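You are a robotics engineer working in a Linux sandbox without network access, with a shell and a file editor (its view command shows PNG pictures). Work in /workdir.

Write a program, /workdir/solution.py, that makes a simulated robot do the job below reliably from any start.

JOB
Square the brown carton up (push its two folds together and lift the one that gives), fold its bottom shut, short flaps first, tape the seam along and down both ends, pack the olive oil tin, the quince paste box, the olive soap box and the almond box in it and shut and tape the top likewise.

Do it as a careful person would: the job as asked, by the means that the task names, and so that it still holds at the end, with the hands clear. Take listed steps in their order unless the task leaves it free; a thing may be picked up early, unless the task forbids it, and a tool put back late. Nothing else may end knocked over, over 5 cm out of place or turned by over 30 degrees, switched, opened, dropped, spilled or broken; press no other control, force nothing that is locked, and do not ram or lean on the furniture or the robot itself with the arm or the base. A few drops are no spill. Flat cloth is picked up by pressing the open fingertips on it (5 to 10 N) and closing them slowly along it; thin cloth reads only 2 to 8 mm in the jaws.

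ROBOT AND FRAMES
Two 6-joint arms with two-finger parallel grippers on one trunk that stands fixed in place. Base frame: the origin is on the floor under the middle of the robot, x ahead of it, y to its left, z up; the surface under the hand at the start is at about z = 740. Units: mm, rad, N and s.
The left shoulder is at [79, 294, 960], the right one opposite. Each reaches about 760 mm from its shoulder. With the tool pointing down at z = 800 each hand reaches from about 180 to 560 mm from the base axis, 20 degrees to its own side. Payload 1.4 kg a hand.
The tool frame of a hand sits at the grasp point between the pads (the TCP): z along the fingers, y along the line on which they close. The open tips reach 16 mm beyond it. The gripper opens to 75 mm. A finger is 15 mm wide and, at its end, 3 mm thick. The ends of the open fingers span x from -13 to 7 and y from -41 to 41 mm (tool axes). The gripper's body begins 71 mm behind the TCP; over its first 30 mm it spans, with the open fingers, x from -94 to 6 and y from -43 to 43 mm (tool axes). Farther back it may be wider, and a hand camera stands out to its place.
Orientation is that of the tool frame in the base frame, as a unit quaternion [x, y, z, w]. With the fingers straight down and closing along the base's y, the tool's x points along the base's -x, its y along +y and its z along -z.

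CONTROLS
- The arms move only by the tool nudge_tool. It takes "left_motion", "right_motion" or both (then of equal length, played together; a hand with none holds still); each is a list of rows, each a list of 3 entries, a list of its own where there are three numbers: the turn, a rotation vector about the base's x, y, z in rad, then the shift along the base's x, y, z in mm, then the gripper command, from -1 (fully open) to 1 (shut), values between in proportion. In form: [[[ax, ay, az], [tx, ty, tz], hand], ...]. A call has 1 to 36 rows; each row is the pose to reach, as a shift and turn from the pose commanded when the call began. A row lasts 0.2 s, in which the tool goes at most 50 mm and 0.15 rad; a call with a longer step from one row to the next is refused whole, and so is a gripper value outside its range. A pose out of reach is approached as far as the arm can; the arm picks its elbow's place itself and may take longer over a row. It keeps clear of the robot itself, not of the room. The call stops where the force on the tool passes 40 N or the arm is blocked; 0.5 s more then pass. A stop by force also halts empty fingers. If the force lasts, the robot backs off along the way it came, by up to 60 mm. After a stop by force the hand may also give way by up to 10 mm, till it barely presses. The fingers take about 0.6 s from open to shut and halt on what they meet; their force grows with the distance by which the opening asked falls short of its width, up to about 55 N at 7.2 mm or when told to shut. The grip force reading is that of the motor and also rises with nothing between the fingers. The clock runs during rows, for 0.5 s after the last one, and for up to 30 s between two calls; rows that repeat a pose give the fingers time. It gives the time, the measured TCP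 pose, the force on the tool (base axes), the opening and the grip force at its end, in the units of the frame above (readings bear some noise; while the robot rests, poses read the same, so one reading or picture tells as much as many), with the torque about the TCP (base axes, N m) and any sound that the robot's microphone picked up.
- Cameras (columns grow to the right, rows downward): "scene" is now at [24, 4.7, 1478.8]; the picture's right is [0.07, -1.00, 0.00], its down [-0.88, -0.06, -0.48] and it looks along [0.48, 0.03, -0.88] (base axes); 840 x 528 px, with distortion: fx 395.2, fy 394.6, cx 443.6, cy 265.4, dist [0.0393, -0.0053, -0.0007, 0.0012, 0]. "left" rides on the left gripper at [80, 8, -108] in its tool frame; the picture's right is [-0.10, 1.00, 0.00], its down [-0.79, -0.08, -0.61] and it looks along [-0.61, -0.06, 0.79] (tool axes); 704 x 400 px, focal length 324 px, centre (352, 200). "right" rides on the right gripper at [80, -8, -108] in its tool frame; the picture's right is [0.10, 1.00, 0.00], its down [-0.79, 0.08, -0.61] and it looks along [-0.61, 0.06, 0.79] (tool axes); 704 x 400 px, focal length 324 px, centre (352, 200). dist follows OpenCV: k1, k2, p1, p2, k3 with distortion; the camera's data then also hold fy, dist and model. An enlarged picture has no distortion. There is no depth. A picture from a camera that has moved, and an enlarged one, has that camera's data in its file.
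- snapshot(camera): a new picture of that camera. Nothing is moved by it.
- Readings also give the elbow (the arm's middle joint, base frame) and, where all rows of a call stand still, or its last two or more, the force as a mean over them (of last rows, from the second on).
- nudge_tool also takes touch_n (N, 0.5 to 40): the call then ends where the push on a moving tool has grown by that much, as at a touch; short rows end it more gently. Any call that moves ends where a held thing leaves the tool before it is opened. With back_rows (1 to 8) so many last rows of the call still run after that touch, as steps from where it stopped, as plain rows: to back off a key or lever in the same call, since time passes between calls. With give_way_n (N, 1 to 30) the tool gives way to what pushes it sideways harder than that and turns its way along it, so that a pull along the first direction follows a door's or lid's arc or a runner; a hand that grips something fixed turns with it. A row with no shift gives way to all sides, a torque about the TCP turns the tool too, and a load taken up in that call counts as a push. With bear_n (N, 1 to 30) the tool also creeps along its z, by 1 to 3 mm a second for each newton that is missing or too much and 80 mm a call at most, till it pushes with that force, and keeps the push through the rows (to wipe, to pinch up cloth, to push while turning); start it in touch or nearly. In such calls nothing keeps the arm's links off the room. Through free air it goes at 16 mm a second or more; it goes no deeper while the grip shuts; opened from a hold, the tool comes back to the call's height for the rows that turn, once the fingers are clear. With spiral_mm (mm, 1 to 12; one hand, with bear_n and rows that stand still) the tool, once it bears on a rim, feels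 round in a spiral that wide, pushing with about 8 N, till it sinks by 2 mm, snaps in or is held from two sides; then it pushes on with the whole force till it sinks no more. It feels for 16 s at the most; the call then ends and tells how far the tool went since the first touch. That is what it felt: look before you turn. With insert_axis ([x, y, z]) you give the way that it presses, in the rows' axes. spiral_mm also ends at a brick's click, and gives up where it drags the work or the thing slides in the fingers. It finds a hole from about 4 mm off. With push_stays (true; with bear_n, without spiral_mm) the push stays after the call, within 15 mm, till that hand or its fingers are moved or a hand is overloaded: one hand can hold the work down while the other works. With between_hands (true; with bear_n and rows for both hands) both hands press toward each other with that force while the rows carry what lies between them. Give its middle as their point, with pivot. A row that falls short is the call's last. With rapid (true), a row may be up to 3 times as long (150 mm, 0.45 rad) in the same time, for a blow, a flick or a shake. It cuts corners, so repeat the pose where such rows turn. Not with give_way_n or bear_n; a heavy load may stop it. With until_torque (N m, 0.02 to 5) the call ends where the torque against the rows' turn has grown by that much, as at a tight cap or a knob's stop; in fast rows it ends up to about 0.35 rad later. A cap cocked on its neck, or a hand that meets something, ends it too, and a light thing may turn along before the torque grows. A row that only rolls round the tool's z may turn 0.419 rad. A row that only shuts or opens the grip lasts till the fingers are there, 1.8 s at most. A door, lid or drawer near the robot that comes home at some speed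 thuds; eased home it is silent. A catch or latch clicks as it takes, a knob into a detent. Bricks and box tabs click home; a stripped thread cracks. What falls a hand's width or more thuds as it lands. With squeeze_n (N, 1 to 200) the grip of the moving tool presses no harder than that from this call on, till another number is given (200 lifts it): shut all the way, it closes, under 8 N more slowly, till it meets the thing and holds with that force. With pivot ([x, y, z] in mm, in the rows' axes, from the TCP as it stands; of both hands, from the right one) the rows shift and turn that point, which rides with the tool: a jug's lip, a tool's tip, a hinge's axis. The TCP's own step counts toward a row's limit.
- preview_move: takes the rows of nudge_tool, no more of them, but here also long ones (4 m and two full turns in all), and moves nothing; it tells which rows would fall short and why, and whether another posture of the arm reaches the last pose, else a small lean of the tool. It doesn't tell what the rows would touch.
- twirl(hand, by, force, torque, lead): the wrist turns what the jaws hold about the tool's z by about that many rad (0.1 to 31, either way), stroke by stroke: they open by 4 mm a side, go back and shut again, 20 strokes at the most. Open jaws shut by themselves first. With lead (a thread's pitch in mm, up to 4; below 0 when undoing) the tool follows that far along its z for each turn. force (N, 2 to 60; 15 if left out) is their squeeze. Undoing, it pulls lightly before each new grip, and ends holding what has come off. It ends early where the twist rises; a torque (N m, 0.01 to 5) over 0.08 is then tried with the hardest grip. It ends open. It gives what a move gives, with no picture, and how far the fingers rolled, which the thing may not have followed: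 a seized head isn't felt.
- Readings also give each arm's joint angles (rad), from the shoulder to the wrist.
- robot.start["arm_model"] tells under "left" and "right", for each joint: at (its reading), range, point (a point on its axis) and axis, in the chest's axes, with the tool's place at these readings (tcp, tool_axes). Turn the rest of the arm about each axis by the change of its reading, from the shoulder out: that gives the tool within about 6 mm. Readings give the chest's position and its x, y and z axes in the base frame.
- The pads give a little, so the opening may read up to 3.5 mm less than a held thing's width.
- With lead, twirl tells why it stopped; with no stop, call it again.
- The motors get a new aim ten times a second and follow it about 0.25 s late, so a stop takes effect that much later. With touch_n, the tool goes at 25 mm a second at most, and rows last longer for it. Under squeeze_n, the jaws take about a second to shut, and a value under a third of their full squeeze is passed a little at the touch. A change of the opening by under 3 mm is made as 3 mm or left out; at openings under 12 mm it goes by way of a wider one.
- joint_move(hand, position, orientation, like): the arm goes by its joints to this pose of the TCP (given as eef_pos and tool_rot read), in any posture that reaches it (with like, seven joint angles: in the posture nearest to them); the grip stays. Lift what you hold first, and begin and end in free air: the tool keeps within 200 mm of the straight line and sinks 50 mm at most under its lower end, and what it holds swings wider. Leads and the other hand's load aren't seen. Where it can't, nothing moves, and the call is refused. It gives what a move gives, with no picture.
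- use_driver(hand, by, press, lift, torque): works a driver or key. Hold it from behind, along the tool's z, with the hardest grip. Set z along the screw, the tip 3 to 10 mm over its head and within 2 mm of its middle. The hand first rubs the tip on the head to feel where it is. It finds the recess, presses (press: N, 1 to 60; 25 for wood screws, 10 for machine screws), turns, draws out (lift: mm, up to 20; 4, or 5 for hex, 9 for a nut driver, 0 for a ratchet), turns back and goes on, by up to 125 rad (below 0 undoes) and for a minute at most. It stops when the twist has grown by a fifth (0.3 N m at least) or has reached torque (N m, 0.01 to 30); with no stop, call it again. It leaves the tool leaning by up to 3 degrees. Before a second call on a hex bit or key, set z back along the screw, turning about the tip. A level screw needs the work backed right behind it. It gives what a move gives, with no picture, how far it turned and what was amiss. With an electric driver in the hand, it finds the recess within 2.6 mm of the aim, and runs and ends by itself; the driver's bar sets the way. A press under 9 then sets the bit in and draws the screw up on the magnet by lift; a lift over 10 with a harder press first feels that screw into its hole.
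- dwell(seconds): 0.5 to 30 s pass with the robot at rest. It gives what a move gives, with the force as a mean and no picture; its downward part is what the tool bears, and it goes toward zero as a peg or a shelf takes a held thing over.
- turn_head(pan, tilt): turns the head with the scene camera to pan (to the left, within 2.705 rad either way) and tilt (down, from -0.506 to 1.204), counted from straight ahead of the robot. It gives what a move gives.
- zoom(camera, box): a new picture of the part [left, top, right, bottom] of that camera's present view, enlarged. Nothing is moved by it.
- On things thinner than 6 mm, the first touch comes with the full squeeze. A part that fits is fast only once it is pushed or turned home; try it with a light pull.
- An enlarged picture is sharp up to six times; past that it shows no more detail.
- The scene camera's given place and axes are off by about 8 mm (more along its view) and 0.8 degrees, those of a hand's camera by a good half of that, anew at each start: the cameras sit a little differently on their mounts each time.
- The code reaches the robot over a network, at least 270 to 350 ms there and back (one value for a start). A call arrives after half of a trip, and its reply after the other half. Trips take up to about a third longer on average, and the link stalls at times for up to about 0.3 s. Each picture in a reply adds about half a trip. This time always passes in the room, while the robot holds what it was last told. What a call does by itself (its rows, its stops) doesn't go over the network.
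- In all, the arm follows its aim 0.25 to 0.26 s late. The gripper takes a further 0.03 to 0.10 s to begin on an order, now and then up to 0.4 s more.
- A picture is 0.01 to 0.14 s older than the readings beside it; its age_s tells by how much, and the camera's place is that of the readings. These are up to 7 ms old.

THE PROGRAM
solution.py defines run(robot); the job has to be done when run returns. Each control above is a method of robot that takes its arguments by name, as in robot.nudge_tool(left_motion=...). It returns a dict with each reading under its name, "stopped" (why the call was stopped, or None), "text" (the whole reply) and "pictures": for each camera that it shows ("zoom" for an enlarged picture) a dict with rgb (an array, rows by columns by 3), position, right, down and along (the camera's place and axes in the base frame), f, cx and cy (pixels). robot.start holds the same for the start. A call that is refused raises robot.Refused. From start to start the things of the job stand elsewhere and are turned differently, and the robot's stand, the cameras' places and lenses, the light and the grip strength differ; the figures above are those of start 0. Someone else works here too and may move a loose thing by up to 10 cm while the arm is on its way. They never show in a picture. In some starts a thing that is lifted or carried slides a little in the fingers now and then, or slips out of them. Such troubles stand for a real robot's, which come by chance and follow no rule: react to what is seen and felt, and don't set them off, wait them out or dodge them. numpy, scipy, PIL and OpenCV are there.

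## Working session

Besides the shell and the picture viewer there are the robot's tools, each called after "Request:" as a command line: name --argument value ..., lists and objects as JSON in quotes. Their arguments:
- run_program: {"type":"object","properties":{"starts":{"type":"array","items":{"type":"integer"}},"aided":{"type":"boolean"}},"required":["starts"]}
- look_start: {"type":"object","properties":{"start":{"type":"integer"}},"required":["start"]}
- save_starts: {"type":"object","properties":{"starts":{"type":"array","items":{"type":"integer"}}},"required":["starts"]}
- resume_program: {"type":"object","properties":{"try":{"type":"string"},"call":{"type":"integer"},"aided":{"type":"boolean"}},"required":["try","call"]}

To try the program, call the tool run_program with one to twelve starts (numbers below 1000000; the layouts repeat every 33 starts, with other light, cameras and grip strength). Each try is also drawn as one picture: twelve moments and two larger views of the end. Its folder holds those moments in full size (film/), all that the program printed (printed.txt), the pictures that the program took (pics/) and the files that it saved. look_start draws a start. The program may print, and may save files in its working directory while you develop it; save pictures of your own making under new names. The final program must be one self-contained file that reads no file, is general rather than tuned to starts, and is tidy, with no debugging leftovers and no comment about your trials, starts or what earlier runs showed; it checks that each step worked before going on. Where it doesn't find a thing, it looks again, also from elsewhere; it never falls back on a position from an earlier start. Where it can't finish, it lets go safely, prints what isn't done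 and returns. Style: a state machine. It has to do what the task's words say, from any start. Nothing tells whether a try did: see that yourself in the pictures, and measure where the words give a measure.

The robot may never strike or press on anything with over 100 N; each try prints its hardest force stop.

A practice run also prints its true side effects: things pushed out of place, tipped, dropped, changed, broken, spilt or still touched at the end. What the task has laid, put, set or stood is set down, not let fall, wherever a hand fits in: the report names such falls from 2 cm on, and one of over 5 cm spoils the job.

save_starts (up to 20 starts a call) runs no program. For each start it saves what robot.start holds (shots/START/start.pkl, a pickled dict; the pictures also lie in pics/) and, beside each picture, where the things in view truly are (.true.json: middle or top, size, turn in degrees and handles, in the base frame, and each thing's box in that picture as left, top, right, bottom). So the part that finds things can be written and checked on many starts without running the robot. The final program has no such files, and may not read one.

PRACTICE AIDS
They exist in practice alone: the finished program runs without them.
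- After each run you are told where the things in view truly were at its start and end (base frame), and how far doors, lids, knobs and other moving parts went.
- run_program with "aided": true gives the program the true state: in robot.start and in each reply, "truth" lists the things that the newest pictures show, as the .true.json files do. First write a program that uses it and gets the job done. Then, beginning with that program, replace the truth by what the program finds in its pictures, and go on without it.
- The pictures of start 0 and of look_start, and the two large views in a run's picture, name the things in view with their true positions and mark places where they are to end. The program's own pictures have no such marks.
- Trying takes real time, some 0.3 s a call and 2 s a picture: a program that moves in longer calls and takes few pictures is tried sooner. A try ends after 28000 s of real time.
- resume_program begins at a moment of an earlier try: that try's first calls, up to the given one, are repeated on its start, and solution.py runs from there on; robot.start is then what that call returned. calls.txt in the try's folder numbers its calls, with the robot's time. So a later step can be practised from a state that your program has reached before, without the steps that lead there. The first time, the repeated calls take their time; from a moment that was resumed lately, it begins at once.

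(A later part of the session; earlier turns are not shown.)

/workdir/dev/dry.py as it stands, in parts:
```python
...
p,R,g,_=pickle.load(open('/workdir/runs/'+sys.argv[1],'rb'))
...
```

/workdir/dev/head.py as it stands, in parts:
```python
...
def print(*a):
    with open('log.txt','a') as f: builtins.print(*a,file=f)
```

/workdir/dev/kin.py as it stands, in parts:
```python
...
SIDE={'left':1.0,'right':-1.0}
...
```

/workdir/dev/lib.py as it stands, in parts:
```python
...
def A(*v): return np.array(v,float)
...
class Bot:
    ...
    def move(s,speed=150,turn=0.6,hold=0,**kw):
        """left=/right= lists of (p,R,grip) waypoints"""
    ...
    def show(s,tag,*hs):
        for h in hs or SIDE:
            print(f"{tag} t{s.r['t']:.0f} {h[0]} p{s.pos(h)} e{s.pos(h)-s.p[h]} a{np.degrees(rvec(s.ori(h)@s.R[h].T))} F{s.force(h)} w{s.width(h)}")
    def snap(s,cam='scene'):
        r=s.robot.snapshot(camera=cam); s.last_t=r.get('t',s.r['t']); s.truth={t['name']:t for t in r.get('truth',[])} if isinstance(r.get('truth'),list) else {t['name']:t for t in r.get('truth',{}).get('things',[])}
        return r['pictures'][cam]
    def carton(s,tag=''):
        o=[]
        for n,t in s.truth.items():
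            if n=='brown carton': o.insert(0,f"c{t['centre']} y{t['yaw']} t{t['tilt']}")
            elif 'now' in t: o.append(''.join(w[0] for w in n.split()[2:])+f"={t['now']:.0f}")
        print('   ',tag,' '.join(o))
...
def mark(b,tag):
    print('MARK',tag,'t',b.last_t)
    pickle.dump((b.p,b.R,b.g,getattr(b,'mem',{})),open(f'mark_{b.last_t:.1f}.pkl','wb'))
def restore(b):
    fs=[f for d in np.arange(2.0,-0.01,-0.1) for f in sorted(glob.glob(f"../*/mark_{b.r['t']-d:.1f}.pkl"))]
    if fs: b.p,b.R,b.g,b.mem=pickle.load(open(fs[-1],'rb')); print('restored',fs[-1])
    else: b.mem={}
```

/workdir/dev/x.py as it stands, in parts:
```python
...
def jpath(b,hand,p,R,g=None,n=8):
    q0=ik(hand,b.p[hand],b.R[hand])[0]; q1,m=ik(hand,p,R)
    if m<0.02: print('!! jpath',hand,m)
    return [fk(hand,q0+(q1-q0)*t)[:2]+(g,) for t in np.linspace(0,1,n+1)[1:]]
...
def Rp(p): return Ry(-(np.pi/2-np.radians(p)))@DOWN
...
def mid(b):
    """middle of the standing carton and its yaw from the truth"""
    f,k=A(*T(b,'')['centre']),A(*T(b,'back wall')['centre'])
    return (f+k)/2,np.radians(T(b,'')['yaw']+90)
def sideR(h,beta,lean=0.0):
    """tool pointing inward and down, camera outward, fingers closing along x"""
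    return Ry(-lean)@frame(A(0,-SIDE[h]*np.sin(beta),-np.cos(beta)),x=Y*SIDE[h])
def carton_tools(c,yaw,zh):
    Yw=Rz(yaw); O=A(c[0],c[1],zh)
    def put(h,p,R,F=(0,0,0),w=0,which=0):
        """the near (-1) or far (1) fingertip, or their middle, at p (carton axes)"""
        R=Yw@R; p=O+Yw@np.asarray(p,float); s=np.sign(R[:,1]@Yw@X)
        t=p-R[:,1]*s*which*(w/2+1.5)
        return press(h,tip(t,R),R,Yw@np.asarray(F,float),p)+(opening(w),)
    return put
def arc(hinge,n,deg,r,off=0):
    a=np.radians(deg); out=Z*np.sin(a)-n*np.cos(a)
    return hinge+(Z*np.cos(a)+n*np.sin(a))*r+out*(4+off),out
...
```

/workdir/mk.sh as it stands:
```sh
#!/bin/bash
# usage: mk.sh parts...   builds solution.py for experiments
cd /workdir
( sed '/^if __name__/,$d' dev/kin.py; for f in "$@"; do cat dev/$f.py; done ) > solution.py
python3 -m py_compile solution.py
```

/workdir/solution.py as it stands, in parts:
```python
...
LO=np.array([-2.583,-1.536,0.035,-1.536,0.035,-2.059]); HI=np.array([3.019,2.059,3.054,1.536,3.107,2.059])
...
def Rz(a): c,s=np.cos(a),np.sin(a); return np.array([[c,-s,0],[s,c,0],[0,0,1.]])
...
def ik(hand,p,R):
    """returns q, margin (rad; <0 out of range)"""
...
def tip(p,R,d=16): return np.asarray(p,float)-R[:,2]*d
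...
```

Request:
resume_program --try "023_start24" --call 45 --aided true

```text
start 24: the program ran to its end; ended at 328 s after 41 calls; force stops 0; side effects: none; picture: runs/041_start24/film.png
truly, at the start (base frame, mm): brown carton middle [476.0, -173.0, 742.0], turned -91.0 degrees; olive oil tin middle [433.0, 90.0, 759.0], turned -55.0 degrees; brown carton inside top [431.0, -172.0, 818.0], turned -91.0 degrees; quince paste box middle [453.0, 250.0, 756.0], turned -12.0 degrees; olive soap box middle [578.0, 66.0, 755.0], turned 79.0 degrees; almond box middle [581.0, 227.0, 759.0], turned -165.0 degrees; brown carton left bottom flap middle [391.0, -136.0, 748.0], turned to 0.0 degrees (shut 90.0, open 0.0); brown carton front bottom flap middle [387.0, -171.0, 742.0], turned to 0.0 degrees (shut 90.0, open 0.0); brown carton left wall middle [476.0, -137.0, 748.0], turned to 2.0 degrees (shut 90.0, open 0.0); brown carton back bottom flap middle [385.0, -321.0, 751.0], turned to 0.0 degrees (shut 90.0, open 0.0); brown carton back wall middle [474.0, -322.0, 751.0], turned to 178.0 degrees (shut 90.0, open 0.0); brown carton left top flap middle [561.0, -138.0, 748.0], turned to 0.0 degrees (shut 90.0, open 0.0); brown carton front top flap middle [565.0, -174.0, 742.0], turned to 0.0 degrees (shut 90.0, open 0.0); brown carton back top flap middle [563.0, -323.0, 751.0], turned to 0.0 degrees (shut 90.0, open 0.0); green tape gun middle [520.0, -512.0, 769.0], turned 15.0 degrees
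truly, at the end (base frame, mm): brown carton middle [372.0, -41.0, 866.0], turned -92.0 degrees; olive oil tin middle [346.0, 324.0, 759.0], turned -56.0 degrees; brown carton inside top [449.0, -44.0, 911.0], turned -92.0 degrees; quince paste box middle [453.0, 250.0, 756.0], turned -12.0 degrees; olive soap box middle [601.0, 222.0, 755.0], turned 41.0 degrees; almond box middle [595.0, 291.0, 759.0], turned -165.0 degrees; brown carton left bottom flap middle [451.0, 29.0, 917.0], turned to 84.3 degrees (shut 90.0, open 0.0); brown carton right bottom flap middle [447.0, -119.0, 921.0], turned to 78.7 degrees (shut 90.0, open 0.0); brown carton left wall middle [453.0, 67.0, 866.0], turned to 89.3 degrees (shut 90.0, open 0.0); brown carton right wall middle [446.0, -156.0, 866.0], turned to 89.3 degrees (shut 90.0, open 0.0); brown carton front bottom flap middle [372.0, -41.0, 955.0], turned to 0.1 degrees (shut 90.0, open 0.0); brown carton back bottom flap middle [525.0, -48.0, 955.0], turned to 0.8 degrees (shut 90.0, open 0.0); brown carton back wall middle [526.0, -48.0, 866.0], turned to 90.7 degrees (shut 90.0, open 0.0); brown carton left top flap middle [453.0, 67.0, 782.0], turned to 0.0 degrees (shut 90.0, open 0.0); brown carton right top flap middle [446.0, -156.0, 782.0], turned to 0.1 degrees (shut 90.0, open 0.0); brown carton front top flap middle [372.0, -41.0, 778.0], turned to 0.1 degrees (shut 90.0, open 0.0)
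truly, parts that move: brown carton left bottom flap turns from 90 (shut) to 0 (open) degrees: 0 at the start, -0.9 to 139.1 on the way, 84.3 at the end; brown carton front bottom flap turns from 90 (shut) to 0 (open) degrees: 0 at the start, 0 to 0.1 on the way, 0.1 at the end; brown carton left wall turns from 90 (shut) to 0 (open) degrees: 2 at the start, 2 to 90.1 on the way, 89.3 at the end; brown carton back bottom flap turns from 90 (shut) to 0 (open) degrees: 0 at the start, 0 to 0.8 on the way, 0.8 at the end; brown carton back wall turns from 90 (shut) to 0 (open) degrees: 178 at the start, 89.9 to 178 on the way, 90.7 at the end; brown carton left top flap turns from 90 (shut) to 0 (open) degrees: 0 at the start, 0 to 0 on the way, 0 at the end; brown carton front top flap turns from 90 (shut) to 0 (open) degrees: 0 at the start, 0 to 1.4 on the way, 0.1 at the end; brown carton back top flap turns from 90 (shut) to 0 (open) degrees: 0 at the start, 0 to 0 on the way, 0 at the end
```

```bash
cd /workdir; ./lg | cut -c1-130
```

```text
/workdir/runs/041_start24
restored ../023_start24/mark_110.6.pkl
[447.  -45.5 866. ] -0.03490658503988659
    over c[372.0, -42.0, 866.0] y-92.0 t90 lbf=131 rbf=122 lw=90 rw=90 bw=90 fbf=0 bbf=1 ltf=0 rtf=0 ftf=0
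    free c[372.0, -42.0, 866.0] y-92.0 t90 lbf=69 rbf=64 lw=90 rw=90 fbf=0 bbf=1 bw=90 ltf=0 rtf=0 ftf=0
    free+5 c[372.0, -42.0, 866.0] y-92.0 t90 lbf=69 rbf=64 lw=90 rw=90 fbf=0 bbf=1 bw=90 ltf=0 rtf=0 ftf=0
    over c[372.0, -42.0, 866.0] y-92.0 t90 lbf=132 rbf=124 lw=90 rw=90 fbf=0 bw=90 bbf=1 ltf=0 rtf=0 ftf=0
    free c[372.0, -42.0, 866.0] y-92.0 t90 lbf=74 rbf=69 lw=90 rw=90 fbf=0 bbf=1 bw=90 ltf=0 rtf=0 ftf=0
    free+5 c[372.0, -42.0, 866.0] y-92.0 t90 lbf=74 rbf=69 lw=90 rw=90 fbf=0 bbf=1 bw=90 ltf=0 rtf=0 ftf=0
    over c[372.0, -42.0, 866.0] y-92.0 t90 lbf=134 rbf=125 lw=90 rw=90 fbf=0 bw=90 bbf=1 ltf=0 rtf=0 ftf=0
    free c[372.0, -41.0, 866.0] y-92.0 t90 lbf=77 rbf=71 lw=89 rw=89 fbf=0 bbf=1 bw=91 ltf=0 rtf=0 ftf=0
    free+5 c[372.0, -41.0, 866.0] y-92.0 t90 lbf=77 rbf=71 lw=89 rw=89 fbf=0 bbf=1 bw=91 ltf=0 rtf=0 ftf=0
    over c[372.0, -41.0, 866.0] y-92.0 t90 lbf=134 rbf=125 lw=89 rw=89 fbf=0 bw=91 bbf=1 ltf=0 rtf=0 ftf=0
    held 30 c[372.0, -41.0, 866.0] y-92.0 t90 lbf=136 rbf=127 lw=89 rw=89 fbf=0 bw=91 ltf=0 bbf=1 rtf=0 ftf=0
    free c[372.0, -41.0, 866.0] y-92.0 t90 lbf=82 rbf=77 lw=89 rw=89 fbf=0 bbf=1 bw=91 ltf=0 rtf=0 ftf=0
    free+5 c[372.0, -41.0, 866.0] y-92.0 t90 lbf=82 rbf=77 lw=89 rw=89 fbf=0 bbf=1 bw=91 ltf=0 rtf=0 ftf=0
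    over c[372.0, -41.0, 866.0] y-92.0 t90 lbf=137 rbf=127 lw=89 rw=89 bw=91 fbf=0 ltf=0 bbf=1 rtf=0 ftf=0
    held 90 c[372.0, -41.0, 866.0] y-92.0 t90 lbf=139 rbf=130 lw=89 rw=89 ltf=0 bw=91 fbf=0 bbf=1 rtf=0 ftf=0
    free c[372.0, -41.0, 866.0] y-92.0 t90 lbf=84 rbf=79 lw=89 rw=89 fbf=0 bbf=1 bw=91 ltf=0 rtf=0 ftf=0
    free+5 c[372.0, -41.0, 866.0] y-92.0 t90 lbf=84 rbf=79 lw=89 rw=89 fbf=0 bbf=1 bw=91 ltf=0 rtf=0 ftf=0
    free+30 c[372.0, -41.0, 866.0] y-92.0 t90 lbf=84 rbf=79 lw=89 rw=89 fbf=0 bbf=1 bw=91 ltf=0 rtf=0 ftf=0
```

```bash
cd /workdir; cat >> dev/x.py <<'EOF'
def opposed(b,c,yaw,zh,Fs=(2,5),degs=np.linspace(0,90,10),ys=22,r=56):
    put=carton_tools(c,yaw,zh)
    def pose(h,deg,F=0,off=0,y=ys):
        s=SIDE[h]; p,out=arc(A(77*s,y*s,0),-X*s,deg,r,off)
        lean={'left':np.interp(deg,[0,90],[-0.1,0.1]),'right':np.interp(deg,[0,90],[0.5,0.25])}[h]
        return put(h,p,sideR(h,0.95,lean),-out*F)
    return pose
EOF
cat > dev/e2.py <<'EOF'
def run(robot):
    b=Bot(robot); restore(b)
    b.snap(); c,yaw=mid(b); zh=916.5; print(c,yaw)
    pose=opposed(b,c,yaw,zh)
    b.move(**{h:[(b.p[h]+[0,SIDE[h]*80,50],)] for h in SIDE})
    b.move(**{h:[pose(h,0,0,30,150),pose(h,0,0,25)] for h in SIDE},hold=1)
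    for d,F in ((10,2),(20,3),(30,5),(40,7),(50,9),(60,9)):
        b.move(**{h:pose(h,d,F) for h in SIDE},speed=40,hold=3); b.snap(); b.carton(f'{d} {F}N'); b.show('')
EOF
./mk.sh head lib x g e2; cat runs/041_start24/calls.txt | tail -3; cat dev/dry.py
```

```text
84 301.8 s snapshot
85 327.8 s dwell
86 328.1 s snapshot
"""dry run of solution.py with a perfect fake robot: reports reach trouble"""
import sys,pickle,os,numpy as np,json
sys.path.insert(0,'/workdir')
from scipy.spatial.transform import Rotation as Ro
os.chdir('/tmp')
import solution as S, builtins
S.print=lambda *a: builtins.print(*a) if a and str(a[0]).startswith('!!') else None
class Fake:
    class Refused(Exception): pass
    def __init__(s,p,R,truth):
        s.p=dict(p); s.R=dict(R); s.truth=truth; s.start=s.reply()
    def reply(s):
        r={'t':0.0,'stopped':None,'text':'','truth':s.truth,'pictures':{c:None for c in('scene','left','right')}}
        for h in s.p: r.update({h+'_eef_pos':s.p[h],h+'_tool_rot':Ro.from_matrix(s.R[h]).as_quat(),h+'_grip_width':20,h+'_grip_force':0,h+'_contact_force':[0,0,0],h+'_torque':[0,0,0]})
        return r
    def snapshot(s,**k): return s.reply()
    def dwell(s,**k): return s.reply()
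    def zoom(s,**k): return s.reply()
    def nudge_tool(s,**k):
        for h in s.p:
            if h+'_motion' in k: w=k[h+'_motion'][-1]; s.p[h]=s.p[h]+w[1]; s.R[h]=Ro.from_rotvec(w[0]).as_matrix()@s.R[h]
        return s.reply()
p,R,g,_=pickle.load(open('/workdir/runs/'+sys.argv[1],'rb'))
truth=[dict(name='brown carton',centre=[370,-43,866],yaw=-92,tilt=90),dict(name='brown carton back wall',centre=[524,-48,866]),dict(name='green tape gun',centre=[520,-512,769],yaw=15,handles=[[436,-553,769]])]
S.run(Fake(p,R,truth))
```

Request:
resume_program --try "041_start24" --call 84 --aided true

```text
start 24: the program crashed; ended at 304 s after 2 calls; force stops 0; side effects: none; picture: runs/042_start24/film.png
truly, at the start (base frame, mm): brown carton middle [476.0, -173.0, 742.0], turned -91.0 degrees; olive oil tin middle [433.0, 90.0, 759.0], turned -55.0 degrees; brown carton inside top [431.0, -172.0, 818.0], turned -91.0 degrees; quince paste box middle [453.0, 250.0, 756.0], turned -12.0 degrees; olive soap box middle [578.0, 66.0, 755.0], turned 79.0 degrees; almond box middle [581.0, 227.0, 759.0], turned -165.0 degrees; brown carton left bottom flap middle [391.0, -136.0, 748.0], turned to 0.0 degrees (shut 90.0, open 0.0); brown carton front bottom flap middle [387.0, -171.0, 742.0], turned to 0.0 degrees (shut 90.0, open 0.0); brown carton left wall middle [476.0, -137.0, 748.0], turned to 2.0 degrees (shut 90.0, open 0.0); brown carton back bottom flap middle [385.0, -321.0, 751.0], turned to 0.0 degrees (shut 90.0, open 0.0); brown carton back wall middle [474.0, -322.0, 751.0], turned to 178.0 degrees (shut 90.0, open 0.0); brown carton left top flap middle [561.0, -138.0, 748.0], turned to 0.0 degrees (shut 90.0, open 0.0); brown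 carton front top flap middle [565.0, -174.0, 742.0], turned to 0.0 degrees (shut 90.0, open 0.0); brown carton back top flap middle [563.0, -323.0, 751.0], turned to 0.0 degrees (shut 90.0, open 0.0); green tape gun middle [520.0, -512.0, 769.0], turned 15.0 degrees
truly, at the end (base frame, mm): brown carton middle [372.0, -41.0, 866.0], turned -92.0 degrees; olive oil tin middle [346.0, 324.0, 759.0], turned -56.0 degrees; brown carton inside top [449.0, -44.0, 911.0], turned -92.0 degrees; quince paste box middle [453.0, 250.0, 756.0], turned -12.0 degrees; olive soap box middle [601.0, 222.0, 755.0], turned 41.0 degrees; almond box middle [595.0, 291.0, 759.0], turned -165.0 degrees; brown carton left bottom flap middle [451.0, 29.0, 917.0], turned to 84.3 degrees (shut 90.0, open 0.0); brown carton right bottom flap middle [447.0, -119.0, 921.0], turned to 78.7 degrees (shut 90.0, open 0.0); brown carton left wall middle [453.0, 67.0, 866.0], turned to 89.3 degrees (shut 90.0, open 0.0); brown carton right wall middle [446.0, -156.0, 866.0], turned to 89.3 degrees (shut 90.0, open 0.0); brown carton front bottom flap middle [372.0, -41.0, 955.0], turned to 0.1 degrees (shut 90.0, open 0.0); brown carton back bottom flap middle [525.0, -48.0, 955.0], turned to 0.8 degrees (shut 90.0, open 0.0); brown carton back wall middle [526.0, -48.0, 866.0], turned to 90.7 degrees (shut 90.0, open 0.0); brown carton left top flap middle [453.0, 67.0, 782.0], turned to 0.0 degrees (shut 90.0, open 0.0); brown carton right top flap middle [446.0, -156.0, 782.0], turned to 0.1 degrees (shut 90.0, open 0.0); brown carton front top flap middle [372.0, -41.0, 778.0], turned to 0.1 degrees (shut 90.0, open 0.0)
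truly, parts that move: brown carton left bottom flap turns from 90 (shut) to 0 (open) degrees: 0 at the start, -0.9 to 139.1 on the way, 84.3 at the end; brown carton front bottom flap turns from 90 (shut) to 0 (open) degrees: 0 at the start, 0 to 0.1 on the way, 0.1 at the end; brown carton left wall turns from 90 (shut) to 0 (open) degrees: 2 at the start, 2 to 90.1 on the way, 89.3 at the end; brown carton back bottom flap turns from 90 (shut) to 0 (open) degrees: 0 at the start, 0 to 0.8 on the way, 0.8 at the end; brown carton back wall turns from 90 (shut) to 0 (open) degrees: 178 at the start, 89.9 to 178 on the way, 90.7 at the end; brown carton left top flap turns from 90 (shut) to 0 (open) degrees: 0 at the start, 0 to 0 on the way, 0 at the end; brown carton front top flap turns from 90 (shut) to 0 (open) degrees: 0 at the start, 0 to 1.4 on the way, 0.1 at the end; brown carton back top flap turns from 90 (shut) to 0 (open) degrees: 0 at the start, 0 to 0 on the way, 0 at the end
Traceback (most recent call last):
  File "solution.py", line 382, in run
    b.move(**{h:[pose(h,0,0,30,150),pose(h,0,0,25)] for h in SIDE},hold=1)
                 ~~~~^^^^^^^^^^^^^^
  File "solution.py", line 344, in pose
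    return put(h,p,sideR(h,0.95,lean),-out*F)
  File "solution.py", line 298, in put
    return press(h,tip(t,R),R,Yw@np.asarray(F,float),p)+(opening(w),)
           ~~~~~^^^^^^^^^^^^^^^^^^^^^^^^^^^^^^^^^^^^^^^
  File "solution.py", line 171, in press
    assert q is not None,(hand,p,R)
           ^^^^^^^^^^^^^
AssertionError: ('left', array([566.6, 114.5, 981.8]), array([[-0.1,  1. , -0.1],
       [ 0.6, -0. , -0.8],
       [-0.8, -0.1, -0.6]]))
```

```bash
cd /workdir; ./lg | cut -c1-130; ./cm 7 4 280 50 560 290 1.2
```

```text
/workdir/runs/042_start24
[449.  -44.5 866. ] -0.03490658503988659
```

View /workdir/m.png

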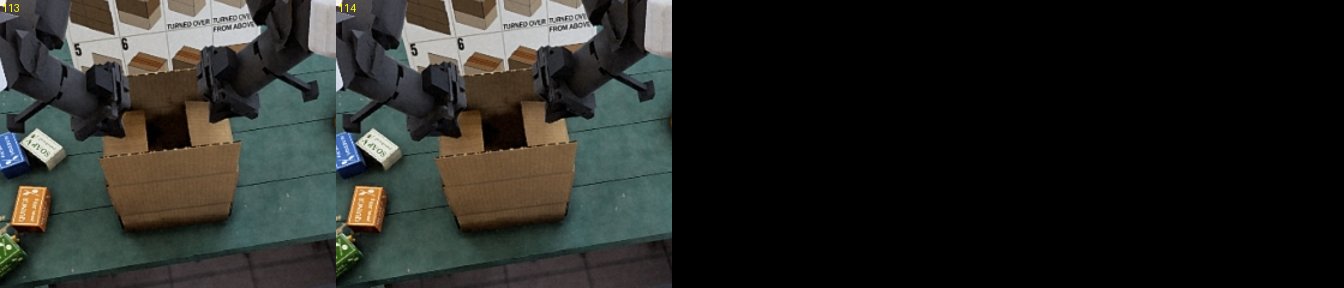

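```bash
cd /workdir; cat > /tmp/r1.py <<'EOF'
import sys; sys.path.insert(0,'/workdir')
from solution import *
import builtins; print=builtins.print
for cx,cy,yaw in ((449,-45,0),(420,-45,0),(449,0,0),(449,-45,30),(449,-45,45),(449,0,30)):
  print('carton',cx,cy,yaw)
  Yw=Rz(np.radians(yaw))
  for beta in (0.7,0.95,1.2):
    o=[]
    for lean in (-0.2,0,0.2,0.4):
      for w in (0,50):
        R=Yw@sideR('left',beta,lean); t=A(cx,cy,972)+Yw@A(77+20,10,0)-R[:,1]*np.sign(R[:,1]@Yw@X)*w/2
        o.append(ik('left',tip(t,R),R)[1])
    print('  ',beta,np.array2string(np.array(o),precision=2))
EOF
python3 /tmp/r1.py
```

```text
carton 449 -45 0
   0.7 [-0.82 -0.63 -0.44 -0.23 -0.04  0.54  0.77  0.92]
   0.95 [-0.42 -0.22 -0.07  0.5   0.68  0.79  0.85  0.87]
   1.2 [0.34 0.42 0.47 0.49 0.53 0.55 0.59 0.61]
carton 420 -45 0
   0.7 [-0.57 -0.39 -0.2   0.16  0.54  0.67  0.9   0.99]
   0.95 [-0.15  0.29  0.55  0.7   0.79  0.81  0.88  0.89]
   1.2 [0.42 0.43 0.49 0.5  0.55 0.57 0.61 0.63]
carton 449 0 0
   0.7 [-0.7  -0.51 -0.3  -0.09  0.43  0.58  0.84  0.94]
   0.95 [-0.35 -0.14  0.21  0.51  0.73  0.74  0.79  0.81]
   1.2 [0.37 0.38 0.42 0.43 0.47 0.48 0.52 0.53]
carton 449 -45 30
   0.7 [0.47 0.55 0.68 0.74 0.87 0.93 1.06 1.11]
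   0.95 [0.89 0.92 1.04 1.07 1.18 1.22 1.33 1.25]
   1.2 [0.81 0.85 0.92 0.96 1.02 1.07 1.09 1.01]
carton 449 -45 45
   0.7 [0.79 0.81 0.86 0.89 0.95 0.98 1.06 1.09]
   0.95 [1.11 1.15 1.28 1.31 1.28 1.24 1.22 1.17]
   1.2 [1.06 1.03 1.03 0.99 0.99 0.95 0.95 0.91]
carton 449 0 30
   0.7 [0.49 0.56 0.7  0.76 0.9  0.95 1.1  1.15]
   0.95 [0.83 0.86 0.97 1.   1.11 1.14 1.23 1.14]
   1.2 [0.72 0.76 0.83 0.87 0.93 0.97 1.02 0.93]
```

```bash
cd /workdir; cat >> dev/x.py <<'EOF'
def swing(b,c,yaw,c1,yaw1,zh,h='right'):
    def pose(t,w,back=0):
        put=carton_tools(A(*c[:2])+(A(*c1[:2])-A(*c[:2]))*t,yaw+(yaw1-yaw)*t,zh); R=sideR(h,0.5)
        return put(h,A(-77,0,45)-R[:,2]*back,R,w=w)
    b.move(**{h:jpath(b,h,*pose(0,50,70))+[pose(0,50)]},hold=1)
    b.move(**{h:pose(0,0)},hold=4,squeeze_n=15)
    b.move(**{h:[pose(t,0) for t in np.linspace(0,1,6)[1:]]},speed=80,turn=0.4,hold=1)
    b.move(**{h:[pose(1,40)]*3+[pose(1,40,70)]},squeeze_n=200); b.snap(); b.carton('swung')
EOF
cat > dev/e2.py <<'EOF'
def run(robot):
    b=Bot(robot); restore(b)
    b.snap(); c,yaw=mid(b); zh=916.5; print(c,yaw)
    b.move(**{h:[(b.p[h]+[0,SIDE[h]*20,60],),(b.p[h]+[-40,SIDE[h]*150,90],)] for h in SIDE})
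    swing(b,c,yaw,A(445,-60),np.radians(35),zh); c,yaw=mid(b); mark(b,'swung')
    pose=opposed(b,c,yaw,zh,ys=5)
    b.move(right=(b.p['right']+[-70,-50,10],))
    b.move(**{h:jpath(b,h,*pose(h,0,0,30,70))+[pose(h,0,0,25)] for h in SIDE},hold=1)
    for d,F in ((10,2),(20,3),(30,5),(40,7),(50,9),(60,9)):
        b.move(**{h:pose(h,d,F) for h in SIDE},speed=40,hold=3); b.snap(); b.carton(f'{d} {F}N'); b.show('')
EOF
sed -i "s/lean={'left':np.interp(deg,\[0,90\],\[-0.1,0.1\]),'right':np.interp(deg,\[0,90\],\[0.5,0.25\])}\[h\]/lean=-s*np.interp(deg,[0,90],[0.4,0.15])/; s/return put(h,p,sideR(h,0.95,lean),-out\*F)/return put(h,p,sideR(h,0.85,lean),-out*F)/" dev/x.py
./mk.sh head lib x g e2; python3 dev/dry.py 023_start24/mark_110.6.pkl
```

```text
!! reach right -0.47 [ 377.3 -355.3 1090.4]
!! reach right -0.42 [369.8 -50.5 975.5]
!! reach right 0.02 [ 386.3 -110.4  975.5]
!! reach right -0.35 [ 405.6 -137.9 1037. ]
!! reach right -0.29 [ 335.6 -187.9 1047. ]Traceback (most recent call last):
  File "/workdir/dev/dry.py", line 25, in <module>
    S.run(Fake(p,R,truth))
    ~~~~~^^^^^^^^^^^^^^^^^
  File "/workdir/solution.py", line 392, in run
    b.move(**{h:jpath(b,h,*pose(h,0,0,30,70))+[pose(h,0,0,25)] for h in SIDE},hold=1)
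                           ~~~~^^^^^^^^^^^^^
  File "/workdir/solution.py", line 344, in pose
    return put(h,p,sideR(h,0.85,lean),-out*F)
  File "/workdir/solution.py", line 298, in put
    return press(h,tip(t,R),R,Yw@np.asarray(F,float),p)+(opening(w),)
           ~~~~~^^^^^^^^^^^^^^^^^^^^^^^^^^^^^^^^^^^^^^^
  File "/workdir/solution.py", line 171, in press
    assert q is not None,(hand,p,R)
           ^^^^^^^^^^^^^
AssertionError: ('left', array([564.9,  32.5, 982.2]), array([[-0.3,  0.9, -0.3],
       [ 0.7, -0. , -0.7],
       [-0.7, -0.4, -0.6]]))
```

```bash
cd /workdir; sed -i "s/R=sideR(h,0.5)$/R=sideR(h,0.85)/; s/    b.move(\*\*{h:\[pose(1,40)\]\*3+\[pose(1,40,70)\]},squeeze_n=200); b.snap(); b.carton('swung')/&; b.want=(c1,yaw1)/" dev/x.py
sed -i "s/^S.run(Fake/_mid=S.mid; S.mid=lambda b: getattr(b,'want',None) or _mid(b)\nS.run(Fake/" dev/dry.py
sed -i "s/\[(b.p\[h\]+\[0,SIDE\[h\]\*20,60\],),(b.p\[h\]+\[-40,SIDE\[h\]\*150,90\],)\]/[(b.p[h]+[0,SIDE[h]*50,40],),(A(430,-45+SIDE[h]*220,1010),sideR(h,0.9))]/" dev/e2.py
./mk.sh head lib x g e2; python3 dev/dry.py 023_start24/mark_110.6.pkl
```

```text
!! reach left -0.13 [ 430.  175. 1010.]
!! reach right -0.72 [ 430. -265. 1010.]
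!! reach right -0.04 [369.6 -54.8 972.1]
!! reach right -0.19 [ 388.8 -114.   972.1]
!! reach right -0.63 [ 419.  -157.1 1018.3]
!! reach right -0.54 [ 349.  -207.1 1028.3]
!! jpath right -0.48334244486454736
!! reach right -0.48 [ 364.6 -137.1  982.2]
!! reach right -0.2 [ 402.1 -113.5  984. ]
!! reach right -0.13 [ 414. -107.  981.]
!! reach right -0.12 [ 428.4 -100.4  974.3]
!! reach right -0.1 [440.3 -95.9 963.1]
!! reach right -0.08 [448.7 -94.  947.8]
!! reach right -0.06 [448.2 -94.6 934.5]
```

```bash
cd /workdir; cat > /tmp/r1.py <<'EOF'
import sys; sys.path.insert(0,'/workdir')
from solution import *
import builtins; print=builtins.print
np.set_printoptions(precision=2)
print(LO,HI)
print(ik('right',[430,-265,1010],sideR('right',0.9)))
print(ik('right',[369.6,-54.8,972],sideR('right',0.85)))
Yw=Rz(np.radians(35))
for lean in (0.4,0.7): 
  print(ik('right',[364.6,-137,982],Yw@sideR('right',0.85,lean)))
  print(ik('right',[448,-94,934],Yw@sideR('right',0.85,lean-.25)))
EOF
python3 /tmp/r1.py
```

```text
[-2.58 -1.54  0.04 -1.54  0.04 -2.06] [3.02 2.06 3.05 1.54 3.11 2.06]
(array([-0.18,  0.48,  1.23,  1.66,  0.69, -1.86]), np.float64(-0.12041488813040191))
(array([ 0.45,  0.16,  1.81,  0.71,  0.83, -0.94]), np.float64(0.7925192665917481))
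(array([ 0.17,  0.23,  1.71,  1.36,  0.66, -2.27]), np.float64(-0.21291940454108182))
(array([ 0.26,  0.78,  1.03,  1.57,  0.74, -2.09]), np.float64(-0.0389996228374061))
(array([ 0.11,  0.07,  1.97,  1.07,  0.53, -2.38]), np.float64(-0.32432795118526103))
(array([ 0.23,  0.55,  1.46,  1.16,  0.64, -2.17]), np.float64(-0.1099217544497928))
```

```bash
cd /workdir; python3 - <<'EOF'
s=open('dev/x.py').read()
s=s.replace("""        return put(h,p,sideR(h,0.85,lean),-out*F)""","""        if h=='right': return put(h,p,Rp(np.interp(deg,[0,90],[35,55])),-out*F,30)
        return put(h,p,sideR(h,0.85,lean),-out*F)""")
s=s.replace("""def swing(b,c,yaw,c1,yaw1,zh,h='right'):""","""def swing(b,c,yaw,c1,yaw1,zh,h='left'):""")
open('dev/x.py','w').write(s)
EOF
cat > dev/e2.py <<'EOF'
def run(robot):
    b=Bot(robot); restore(b)
    b.snap(); c,yaw=mid(b); zh=916.5; print(c,yaw)
    b.move(**{h:[(b.p[h]+[0,SIDE[h]*50,40],),(A(380,-45+SIDE[h]*220,1010),sideR(h,0.9,0.3))] for h in SIDE})
    b.move(right=jpath(b,'right',A(300,-280,1000),Rp(50)))
    swing(b,c,yaw,A(445,-60),np.radians(35),zh); c,yaw=mid(b); mark(b,'swung')
    pose=opposed(b,c,yaw,zh,ys=0)
    b.move(left=(b.p['left']+[0,30,30],))
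    b.move(left=jpath(b,'left',*pose('left',0,0,30,150)))
    b.move(**{h:jpath(b,h,*pose(h,0,0,25)) for h in SIDE},hold=1)
    for d,F in ((10,2),(20,3),(30,5),(40,7),(50,9),(60,9)):
        b.move(**{h:pose(h,d,F) for h in SIDE},speed=40,hold=3); b.snap(); b.carton(f'{d} {F}N'); b.show('')
EOF
./mk.sh head lib x g e2; python3 dev/dry.py 023_start24/mark_110.6.pkl
```

```text
!! reach left -0.14 [ 380.  175. 1010.]
!! reach right -0.78 [ 380. -265. 1010.]
```

Request:
resume_program --try "041_start24" --call 84 --aided true

```text
start 24: the program ran to its end; ended at 345 s after 23 calls; force stops 0; side effects: produce carton back bottom is still touched; produce carton front bottom is still touched; picture: runs/043_start24/film.png
truly, at the start (base frame, mm): brown carton middle [476.0, -173.0, 742.0], turned -91.0 degrees; olive oil tin middle [433.0, 90.0, 759.0], turned -55.0 degrees; brown carton inside top [431.0, -172.0, 818.0], turned -91.0 degrees; quince paste box middle [453.0, 250.0, 756.0], turned -12.0 degrees; olive soap box middle [578.0, 66.0, 755.0], turned 79.0 degrees; almond box middle [581.0, 227.0, 759.0], turned -165.0 degrees; brown carton left bottom flap middle [391.0, -136.0, 748.0], turned to 0.0 degrees (shut 90.0, open 0.0); brown carton front bottom flap middle [387.0, -171.0, 742.0], turned to 0.0 degrees (shut 90.0, open 0.0); brown carton left wall middle [476.0, -137.0, 748.0], turned to 2.0 degrees (shut 90.0, open 0.0); brown carton back bottom flap middle [385.0, -321.0, 751.0], turned to 0.0 degrees (shut 90.0, open 0.0); brown carton back wall middle [474.0, -322.0, 751.0], turned to 178.0 degrees (shut 90.0, open 0.0); brown carton left top flap middle [561.0, -138.0, 748.0], turned to 0.0 degrees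 (shut 90.0, open 0.0); brown carton front top flap middle [565.0, -174.0, 742.0], turned to 0.0 degrees (shut 90.0, open 0.0); brown carton back top flap middle [563.0, -323.0, 751.0], turned to 0.0 degrees (shut 90.0, open 0.0); green tape gun middle [520.0, -512.0, 769.0], turned 15.0 degrees
truly, at the end (base frame, mm): brown carton middle [389.0, -110.0, 866.0], turned -59.0 degrees; olive oil tin middle [346.0, 324.0, 759.0], turned -56.0 degrees; brown carton inside top [455.0, -70.0, 911.0], turned -59.0 degrees; quince paste box middle [453.0, 250.0, 756.0], turned -12.0 degrees; olive soap box middle [601.0, 222.0, 755.0], turned 41.0 degrees; almond box middle [595.0, 291.0, 759.0], turned -165.0 degrees; brown carton back bottom flap middle [510.0, -36.0, 953.0], turned to 19.0 degrees (shut 90.0, open 0.0); brown carton front bottom flap middle [397.0, -105.0, 954.0], turned to 13.2 degrees (shut 90.0, open 0.0); brown carton left bottom flap middle [417.0, -6.0, 917.0], turned to 84.2 degrees (shut 90.0, open 0.0); brown carton back wall middle [520.0, -29.0, 866.0], turned to 89.6 degrees (shut 90.0, open 0.0); brown carton right bottom flap middle [493.0, -133.0, 920.0], turned to 79.9 degrees (shut 90.0, open 0.0); brown carton left wall middle [397.0, 26.0, 866.0], turned to 90.4 degrees (shut 90.0, open 0.0); brown carton front top flap middle [389.0, -110.0, 778.0], turned to -0.2 degrees (shut 90.0, open 0.0); brown carton right wall middle [513.0, -165.0, 866.0], turned to 90.4 degrees (shut 90.0, open 0.0); brown carton back top flap middle [519.0, -30.0, 778.0], turned to 2.1 degrees (shut 90.0, open 0.0); brown carton left top flap middle [397.0, 26.0, 782.0], turned to 0.0 degrees (shut 90.0, open 0.0)
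truly, parts that move: brown carton left bottom flap turns from 90 (shut) to 0 (open) degrees: 0 at the start, 0 to 84.3 on the way, 84.2 at the end; brown carton front bottom flap turns from 90 (shut) to 0 (open) degrees: 0 at the start, 0 to 13.2 on the way, 13.2 at the end; brown carton left wall turns from 90 (shut) to 0 (open) degrees: 2 at the start, 2 to 90.4 on the way, 90.4 at the end; brown carton back bottom flap turns from 90 (shut) to 0 (open) degrees: 0 at the start, 0 to 19 on the way, 19 at the end; brown carton back wall turns from 90 (shut) to 0 (open) degrees: 178 at the start, 89.6 to 178 on the way, 89.6 at the end; brown carton left top flap turns from 90 (shut) to 0 (open) degrees: 0 at the start, 0 to 0 on the way, 0 at the end; brown carton front top flap turns from 90 (shut) to 0 (open) degrees: 0 at the start, -0.2 to 0.6 on the way, -0.2 at the end; brown carton back top flap turns from 90 (shut) to 0 (open) degrees: 0 at the start, 0 to 2.1 on the way, 2.1 at the end
```

```bash
cd /workdir; ./lg | cut -c1-130; ./cm 8 4 280 50 560 290 1.2
```

```text
/workdir/runs/043_start24
[449.  -44.5 866. ] -0.03490658503988659
    swung c[385.0, -106.0, 866.0] y-58.0 t90 fbf=0 lbf=84 lw=88 bbf=1 rbf=79 bw=92 ftf=0 rw=88 ltf=0 rtf=0
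MARK swung t 322.6
    10 2N c[385.0, -105.0, 866.0] y-59.0 t90 fbf=6 bbf=3 bw=92 lbf=84 rbf=79 lw=88 rw=88 btf=1 ftf=0 ltf=0
 t332 l p[511.4 -14.5 981.5] e[14.7  9.8  1.9] a[ 0.5 -2.8  1.8] F[6.6 0.1 1.2] w0.0
 t332 r p[ 378.6 -112.8  983. ] e[-7.8 -3.7 -5.3] a[-0.8  0.8  0.1] F[-4.1 -2.7 -1.9] w30.0
    20 3N c[386.0, -106.0, 866.0] y-59.0 t90 fbf=8 bbf=6 bw=92 lbf=84 rbf=79 lw=88 rw=88 ftf=0 btf=1 ltf=0
 t335 l p[508.5 -16.9 981.4] e[26.7 13.9  8.3] a[ 0.2 -5.5  3.2] F[7.8 0.9 1.8] w0.0
 t335 r p[ 379.9 -111.6  973.1] e[-16.1  -8.6 -13.2] a[-2.1  3.2  0.2] F[-5.8 -3.5 -1. ] w30.0
    30 5N c[387.0, -107.0, 866.0] y-59.0 t90 fbf=10 bbf=10 lbf=84 bw=91 rbf=79 lw=89 rw=89 ftf=0 btf=2 ltf=0
 t337 l p[504.7 -19.6 981.2] e[43.4 17.4 21.4] a[-0.6 -9.5  4.6] F[9.6 2.5 3.5] w0.0
 t337 r p[ 380.3 -110.9  960.9] e[-25.1 -13.8 -19.8] a[-3.4  5.5  0.2] F[-7.6 -5.  -0.7] w30.0
    40 7N c[388.0, -108.0, 866.0] y-59.0 t90 fbf=6 bbf=12 lbf=84 bw=90 rbf=79 lw=90 rw=90 ftf=0 btf=2 ltf=0
 t340 l p[501.4 -21.8 978.8] e[59.  17.4 37.1] a[ -2.  -13.5   5.7] F[7.7 4.6 5. ] w0.0
 t340 r p[ 377.4 -111.7  944.1] e[-33.7 -18.3 -24.7] a[-4.6  7.5  0.3] F[-8.7 -5.7 -0.6] w30.0
    50 9N c[388.0, -109.0, 866.0] y-59.0 t90 bbf=16 fbf=10 lbf=84 bw=90 rbf=79 lw=90 ftf=1 rw=90 btf=1 ltf=0
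 t343 l p[498.7 -23.4 972.5] e[72.6 13.6 52.2] a[ -3.8 -17.3   6.2] F[9.6 4.3 7.3] w0.0
 t343 r p[ 377.4 -111.7  935.7] e[-34.8 -19.3 -15.9] a[-4.2  6.9  0.4] F[-9.4 -6.5  1.7] w30.0
    60 9N c[389.0, -110.0, 866.0] y-59.0 t90 bbf=19 fbf=13 lbf=84 bw=90 rbf=80 lw=90 ftf=-0 rw=90 btf=2 ltf=0
 t345 l p[498.2 -24.  969.2] e[73.6  8.9 62.7] a[ -5.  -17.5   5.6] F[9.5 4.  9.5] w0.0
 t345 r p[ 378.4 -111.3  931.6] e[-31.5 -17.6  -4.3] a[-3.3  5.7  0.5] F[-11.   -7.2   4.2] w30.0
```

View /workdir/m.png

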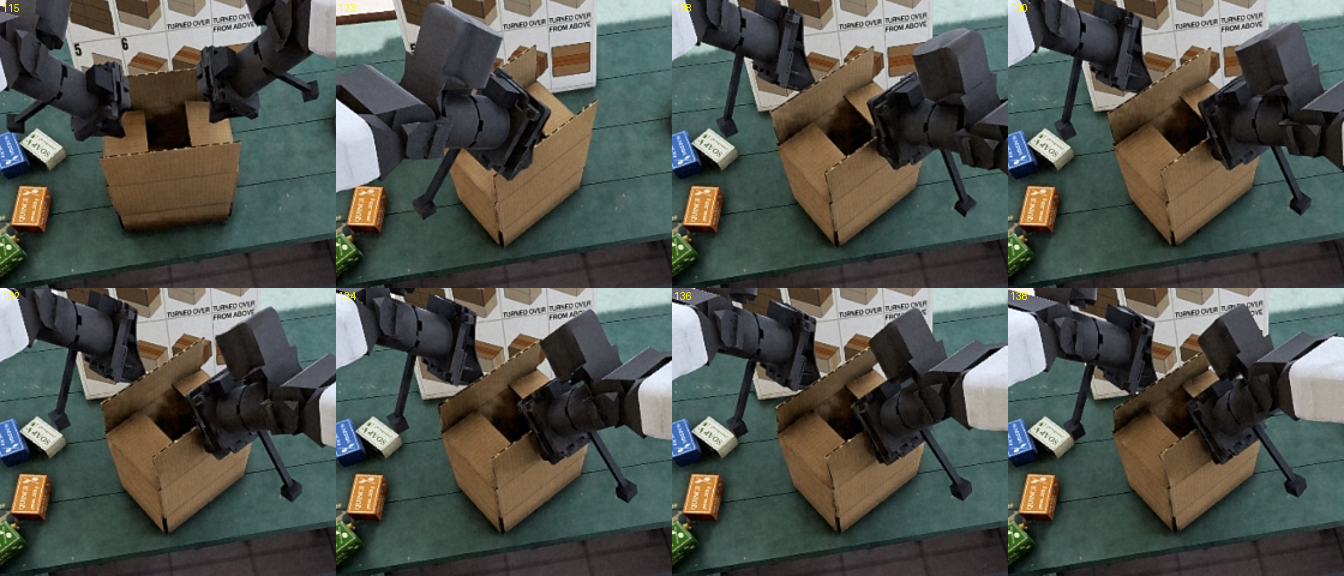

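```bash
cd /workdir; cat >> dev/x.py <<'EOF'
def shut(b,c,yaw,zh,B=1.1):
    put=carton_tools(c,yaw,zh)
    def fork(x,z,lean,w,F=0,back=0,y=80,beta=B):
        R=sideR('left',beta,lean); return put('left',A(x,y,z)-R[:,2]*back,R,-Z*F,w,-1)
    def prod(x,y,z,F=0,lean=0.3): return put('right',A(x,y,z),sideR('right',0.8,lean),-Z*F)
    b.move(left=jpath(b,'left',*fork(17,40,0.2,75,0,60)),right=prod(-28,-58,45))
    b.move(left=[fork(17,30,0.2,75),fork(16,-6,0.25,75,3),fork(15,-6,0.3,75,8)],right=[prod(-28,-58,25),prod(-28,-58,-14,2)],speed=60,hold=1); b.snap(); b.carton('pin'); b.show('pin')
    b.move(left=[fork(15,-6,np.interp(t,[0,0.6],[0.3,0.6]),np.interp(t,[0,1],[75,33]),8+2*t) for t in np.linspace(0,1,12)[1:]],speed=60,hold=2); b.snap(); b.carton('70'); b.show('70')
    b.move(right=[prod(-28,-58,55),prod(28,-58,50),prod(28,-58,18,2)],speed=80,hold=1); b.snap(); b.carton('hop'); b.show('hop')
    b.move(left=[fork(15,-4,0.6,36,0),fork(5,8,0.6,50),fork(0,15,0.5,60,0,60)],right=[prod(28,-58,16,3)],speed=60); b.snap(); b.carton('out')
    b.move(right=prod(28,-58,4,12),speed=60,hold=1); b.snap(); b.carton('flat'); b.show('flat')
    def near(deg,F=0,off=0,r=48,back=0):
        p,out=arc(A(-77,70,0),X,deg,r,off); R=sideR('left',0.88,0.0); return put('left',p-R[:,2]*back,R,-out*F,60,-1)
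    b.move(left=[near(0,0,20,back=90),near(0,0,20)],speed=120)
    b.move(left=[near(d,np.interp(d,[0,40,90],[1,3,5])) for d in np.linspace(0,90,8)]+[put('left',A(0,70,4),sideR('left',0.88),-Z*12,60)],speed=80,hold=1); b.snap(); b.carton('near'); b.show('near')
    b.move(right=[prod(28,-58,10),prod(0,-150,90)],hold=1); b.snap(); b.carton('held'); b.show('held')
EOF
cat > dev/e2.py <<'EOF'
def run(robot):
    b=Bot(robot); restore(b)
    c,yaw=A(448.5,-44),-0.035
    shut(b,c,yaw,916.5); mark(b,'shut')
EOF
./mk.sh head lib x g e2; ls runs/033_start24/*.pkl; python3 dev/dry.py 033_start24/$(ls runs/033_start24 | grep mark | head -1)
```

```text
runs/033_start24/mark_126.1.pkl
runs/033_start24/mark_163.8.pkl
```

Request:
resume_program --try "033_start24" --call 51 --aided true

```text
start 24: the program ran to its end; ended at 157 s after 16 calls; force stops 0; side effects: none; picture: runs/044_start24/film.png
truly, at the start (base frame, mm): brown carton middle [476.0, -173.0, 742.0], turned -91.0 degrees; olive oil tin middle [433.0, 90.0, 759.0], turned -55.0 degrees; brown carton inside top [431.0, -172.0, 818.0], turned -91.0 degrees; quince paste box middle [453.0, 250.0, 756.0], turned -12.0 degrees; olive soap box middle [578.0, 66.0, 755.0], turned 79.0 degrees; almond box middle [581.0, 227.0, 759.0], turned -165.0 degrees; brown carton left bottom flap middle [391.0, -136.0, 748.0], turned to 0.0 degrees (shut 90.0, open 0.0); brown carton front bottom flap middle [387.0, -171.0, 742.0], turned to 0.0 degrees (shut 90.0, open 0.0); brown carton left wall middle [476.0, -137.0, 748.0], turned to 2.0 degrees (shut 90.0, open 0.0); brown carton back bottom flap middle [385.0, -321.0, 751.0], turned to 0.0 degrees (shut 90.0, open 0.0); brown carton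 back wall middle [474.0, -322.0, 751.0], turned to 178.0 degrees (shut 90.0, open 0.0); brown carton left top flap middle [561.0, -138.0, 748.0], turned to 0.0 degrees (shut 90.0, open 0.0); brown carton front top flap middle [565.0, -174.0, 742.0], turned to 0.0 degrees (shut 90.0, open 0.0); brown carton back top flap middle [563.0, -323.0, 751.0], turned to 0.0 degrees (shut 90.0, open 0.0); green tape gun middle [520.0, -512.0, 769.0], turned 15.0 degrees
truly, at the end (base frame, mm): brown carton middle [350.0, -103.0, 866.0], turned -84.0 degrees; olive oil tin middle [346.0, 324.0, 759.0], turned -56.0 degrees; brown carton inside top [427.0, -96.0, 911.0], turned -84.0 degrees; quince paste box middle [453.0, 250.0, 756.0], turned -12.0 degrees; olive soap box middle [601.0, 222.0, 755.0], turned 41.0 degrees; almond box middle [595.0, 291.0, 759.0], turned -165.0 degrees; brown carton left wall middle [416.0, 12.0, 866.0], turned to 87.5 degrees (shut 90.0, open 0.0); brown carton right bottom flap middle [436.0, -174.0, 925.0], turned to 72.3 degrees (shut 90.0, open 0.0); brown carton left bottom flap middle [418.0, -25.0, 917.0], turned to 83.9 degrees (shut 90.0, open 0.0); brown carton left top flap middle [416.0, 12.0, 782.0], turned to 0.0 degrees (shut 90.0, open 0.0); brown carton back bottom flap middle [504.0, -94.0, 955.0], turned to 0.3 degrees (shut 90.0, open 0.0); brown carton right wall middle [438.0, -210.0, 866.0], turned to 87.5 degrees (shut 90.0, open 0.0); brown carton front bottom flap middle [351.0, -103.0, 955.0], turned to 1.3 degrees (shut 90.0, open 0.0); brown carton back wall middle [504.0, -94.0, 866.0], turned to 92.5 degrees (shut 90.0, open 0.0); brown carton back top flap middle [504.0, -94.0, 778.0], turned to 0.1 degrees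 (shut 90.0, open 0.0); brown carton front top flap middle [351.0, -103.0, 778.0], turned to 1.0 degrees (shut 90.0, open 0.0)
truly, parts that move: brown carton left bottom flap turns from 90 (shut) to 0 (open) degrees: 0 at the start, 0 to 113.4 on the way, 83.9 at the end; brown carton front bottom flap turns from 90 (shut) to 0 (open) degrees: 0 at the start, 0 to 7.1 on the way, 1.3 at the end; brown carton left wall turns from 90 (shut) to 0 (open) degrees: 2 at the start, 2 to 90.6 on the way, 87.5 at the end; brown carton back bottom flap turns from 90 (shut) to 0 (open) degrees: 0 at the start, 0 to 11.7 on the way, 0.3 at the end; brown carton back wall turns from 90 (shut) to 0 (open) degrees: 178 at the start, 89.4 to 178 on the way, 92.5 at the end; brown carton left top flap turns from 90 (shut) to 0 (open) degrees: 0 at the start, 0 to 0 on the way, 0 at the end; brown carton front top flap turns from 90 (shut) to 0 (open) degrees: 0 at the start, 0 to 8.3 on the way, 1 at the end; brown carton back top flap turns from 90 (shut) to 0 (open) degrees: 0 at the start, -3 to 2.2 on the way, 0.1 at the end
```

```bash
cd /workdir; ./lg | cut -c1-130; ./cm 7 4 280 50 560 290 1.2
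```

```text
/workdir/runs/044_start24
restored ../033_start24/mark_126.1.pkl
    pin c[375.0, -35.0, 866.0] y-92.0 t90 rbf=72 lbf=113 lw=88 rw=88 fbf=3 bbf=1 bw=92 ltf=0 rtf=0 btf=2
pin t133 l p[506.3  53.5 929.8] e[ 17.2 -10.6  46.3] a[-5.8 -5.8 -2.1] F[-1.2  1.1  7.8] w74.6
pin t133 r p[ 427.4 -110.1  946.4] e[19.4  6.6 43.1] a[ 4.5 -4.5  0.2] F[-0.4 -3.3 11.1] w0.0
    70 c[361.0, -34.0, 866.0] y-90.0 t90 rbf=73 rw=91 lbf=105 fbf=7 lw=91 bbf=12 bw=89 rtf=0 ltf=0 btf=-2
70 t137 l p[506.2  70.1 935.2] e[60.9 -0.6 75.2] a[ -5.2 -16.6   1.8] F[6.7 2.6 9.8] w33.7
70 t137 r p[ 421.2 -109.2  943.6] e[13.2  7.5 40.3] a[ 5.  -3.2  0.7] F[-3.2 -5.4 12.3] w0.0
    hop c[355.0, -37.0, 866.0] y-89.0 t90 rbf=73 lbf=108 rw=90 bbf=11 lw=90 bw=90 fbf=2 rtf=0 ltf=0 btf=-3
hop t140 l p[500.7  67.2 934.2] e[55.4 -3.5 74.2] a[ -5.6 -15.6   0.6] F[5.3 2.6 9.5] w32.7
hop t140 r p[ 469.7 -115.1  946.3] e[ 5.1  3.1 12. ] a[ 1.  -0.3  0.2] F[-1.   0.   1.5] w0.0
    out c[340.0, -56.0, 866.0] y-81.0 t90 rbf=75 bbf=0 rw=88 bw=92 lbf=86 lw=88 fbf=1 rtf=0 btf=-1 ltf=0
    flat c[343.0, -95.0, 866.0] y-87.0 t90 rbf=115 bw=92 rw=88 bbf=0 lbf=84 fbf=1 rtf=0 btf=-1 lw=88 ftf=1
flat t147 l p[465.1 103.6 973.2] e[ 0.3  0.3 -3.7] a[ 0.4  1.  -0.4] F[-0.2  0.  -1.3] w59.7
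flat t147 r p[ 440.4 -130.6  890.8] e[12.7  8.9 18.4] a[ 3.1 -2.4  0.9] F[1.6 0.4 1.6] w0.0
    near c[343.0, -96.0, 866.0] y-87.0 t90 rbf=115 lw=88 bw=92 rw=88 lbf=84 bbf=0 ltf=0 fbf=1 rtf=0 btf=-1
near t154 l p[431.1  64.4 884.2] e[ 2.7 -1.9  8.7] a[-0.9 -0.3 -0.5] F[ 0.5 -0.2  0.7] w59.7
near t154 r p[ 440.1 -131.1  890.3] e[12.4  8.4 17.9] a[ 3.  -2.2  0.9] F[0.5 0.1 1.6] w0.0
    held c[350.0, -103.0, 866.0] y-84.0 t90 lw=88 rbf=72 lbf=84 ltf=0 bbf=0 rw=88 fbf=1 bw=92 btf=0 ftf=1
held t157 l p[431.   64.6 884. ] e[ 2.6 -1.7  8.5] a[-1.  -0.4 -0.5] F[0.9 0.  0.7] w59.7
held t157 r p[ 443.9 -204.5 1016.9] e[ 4.3  0.8 -0.2] a[0.4 1.2 0.1] F[-0.1  1.1 -1.4] w0.0
MARK shut t 156.9
```

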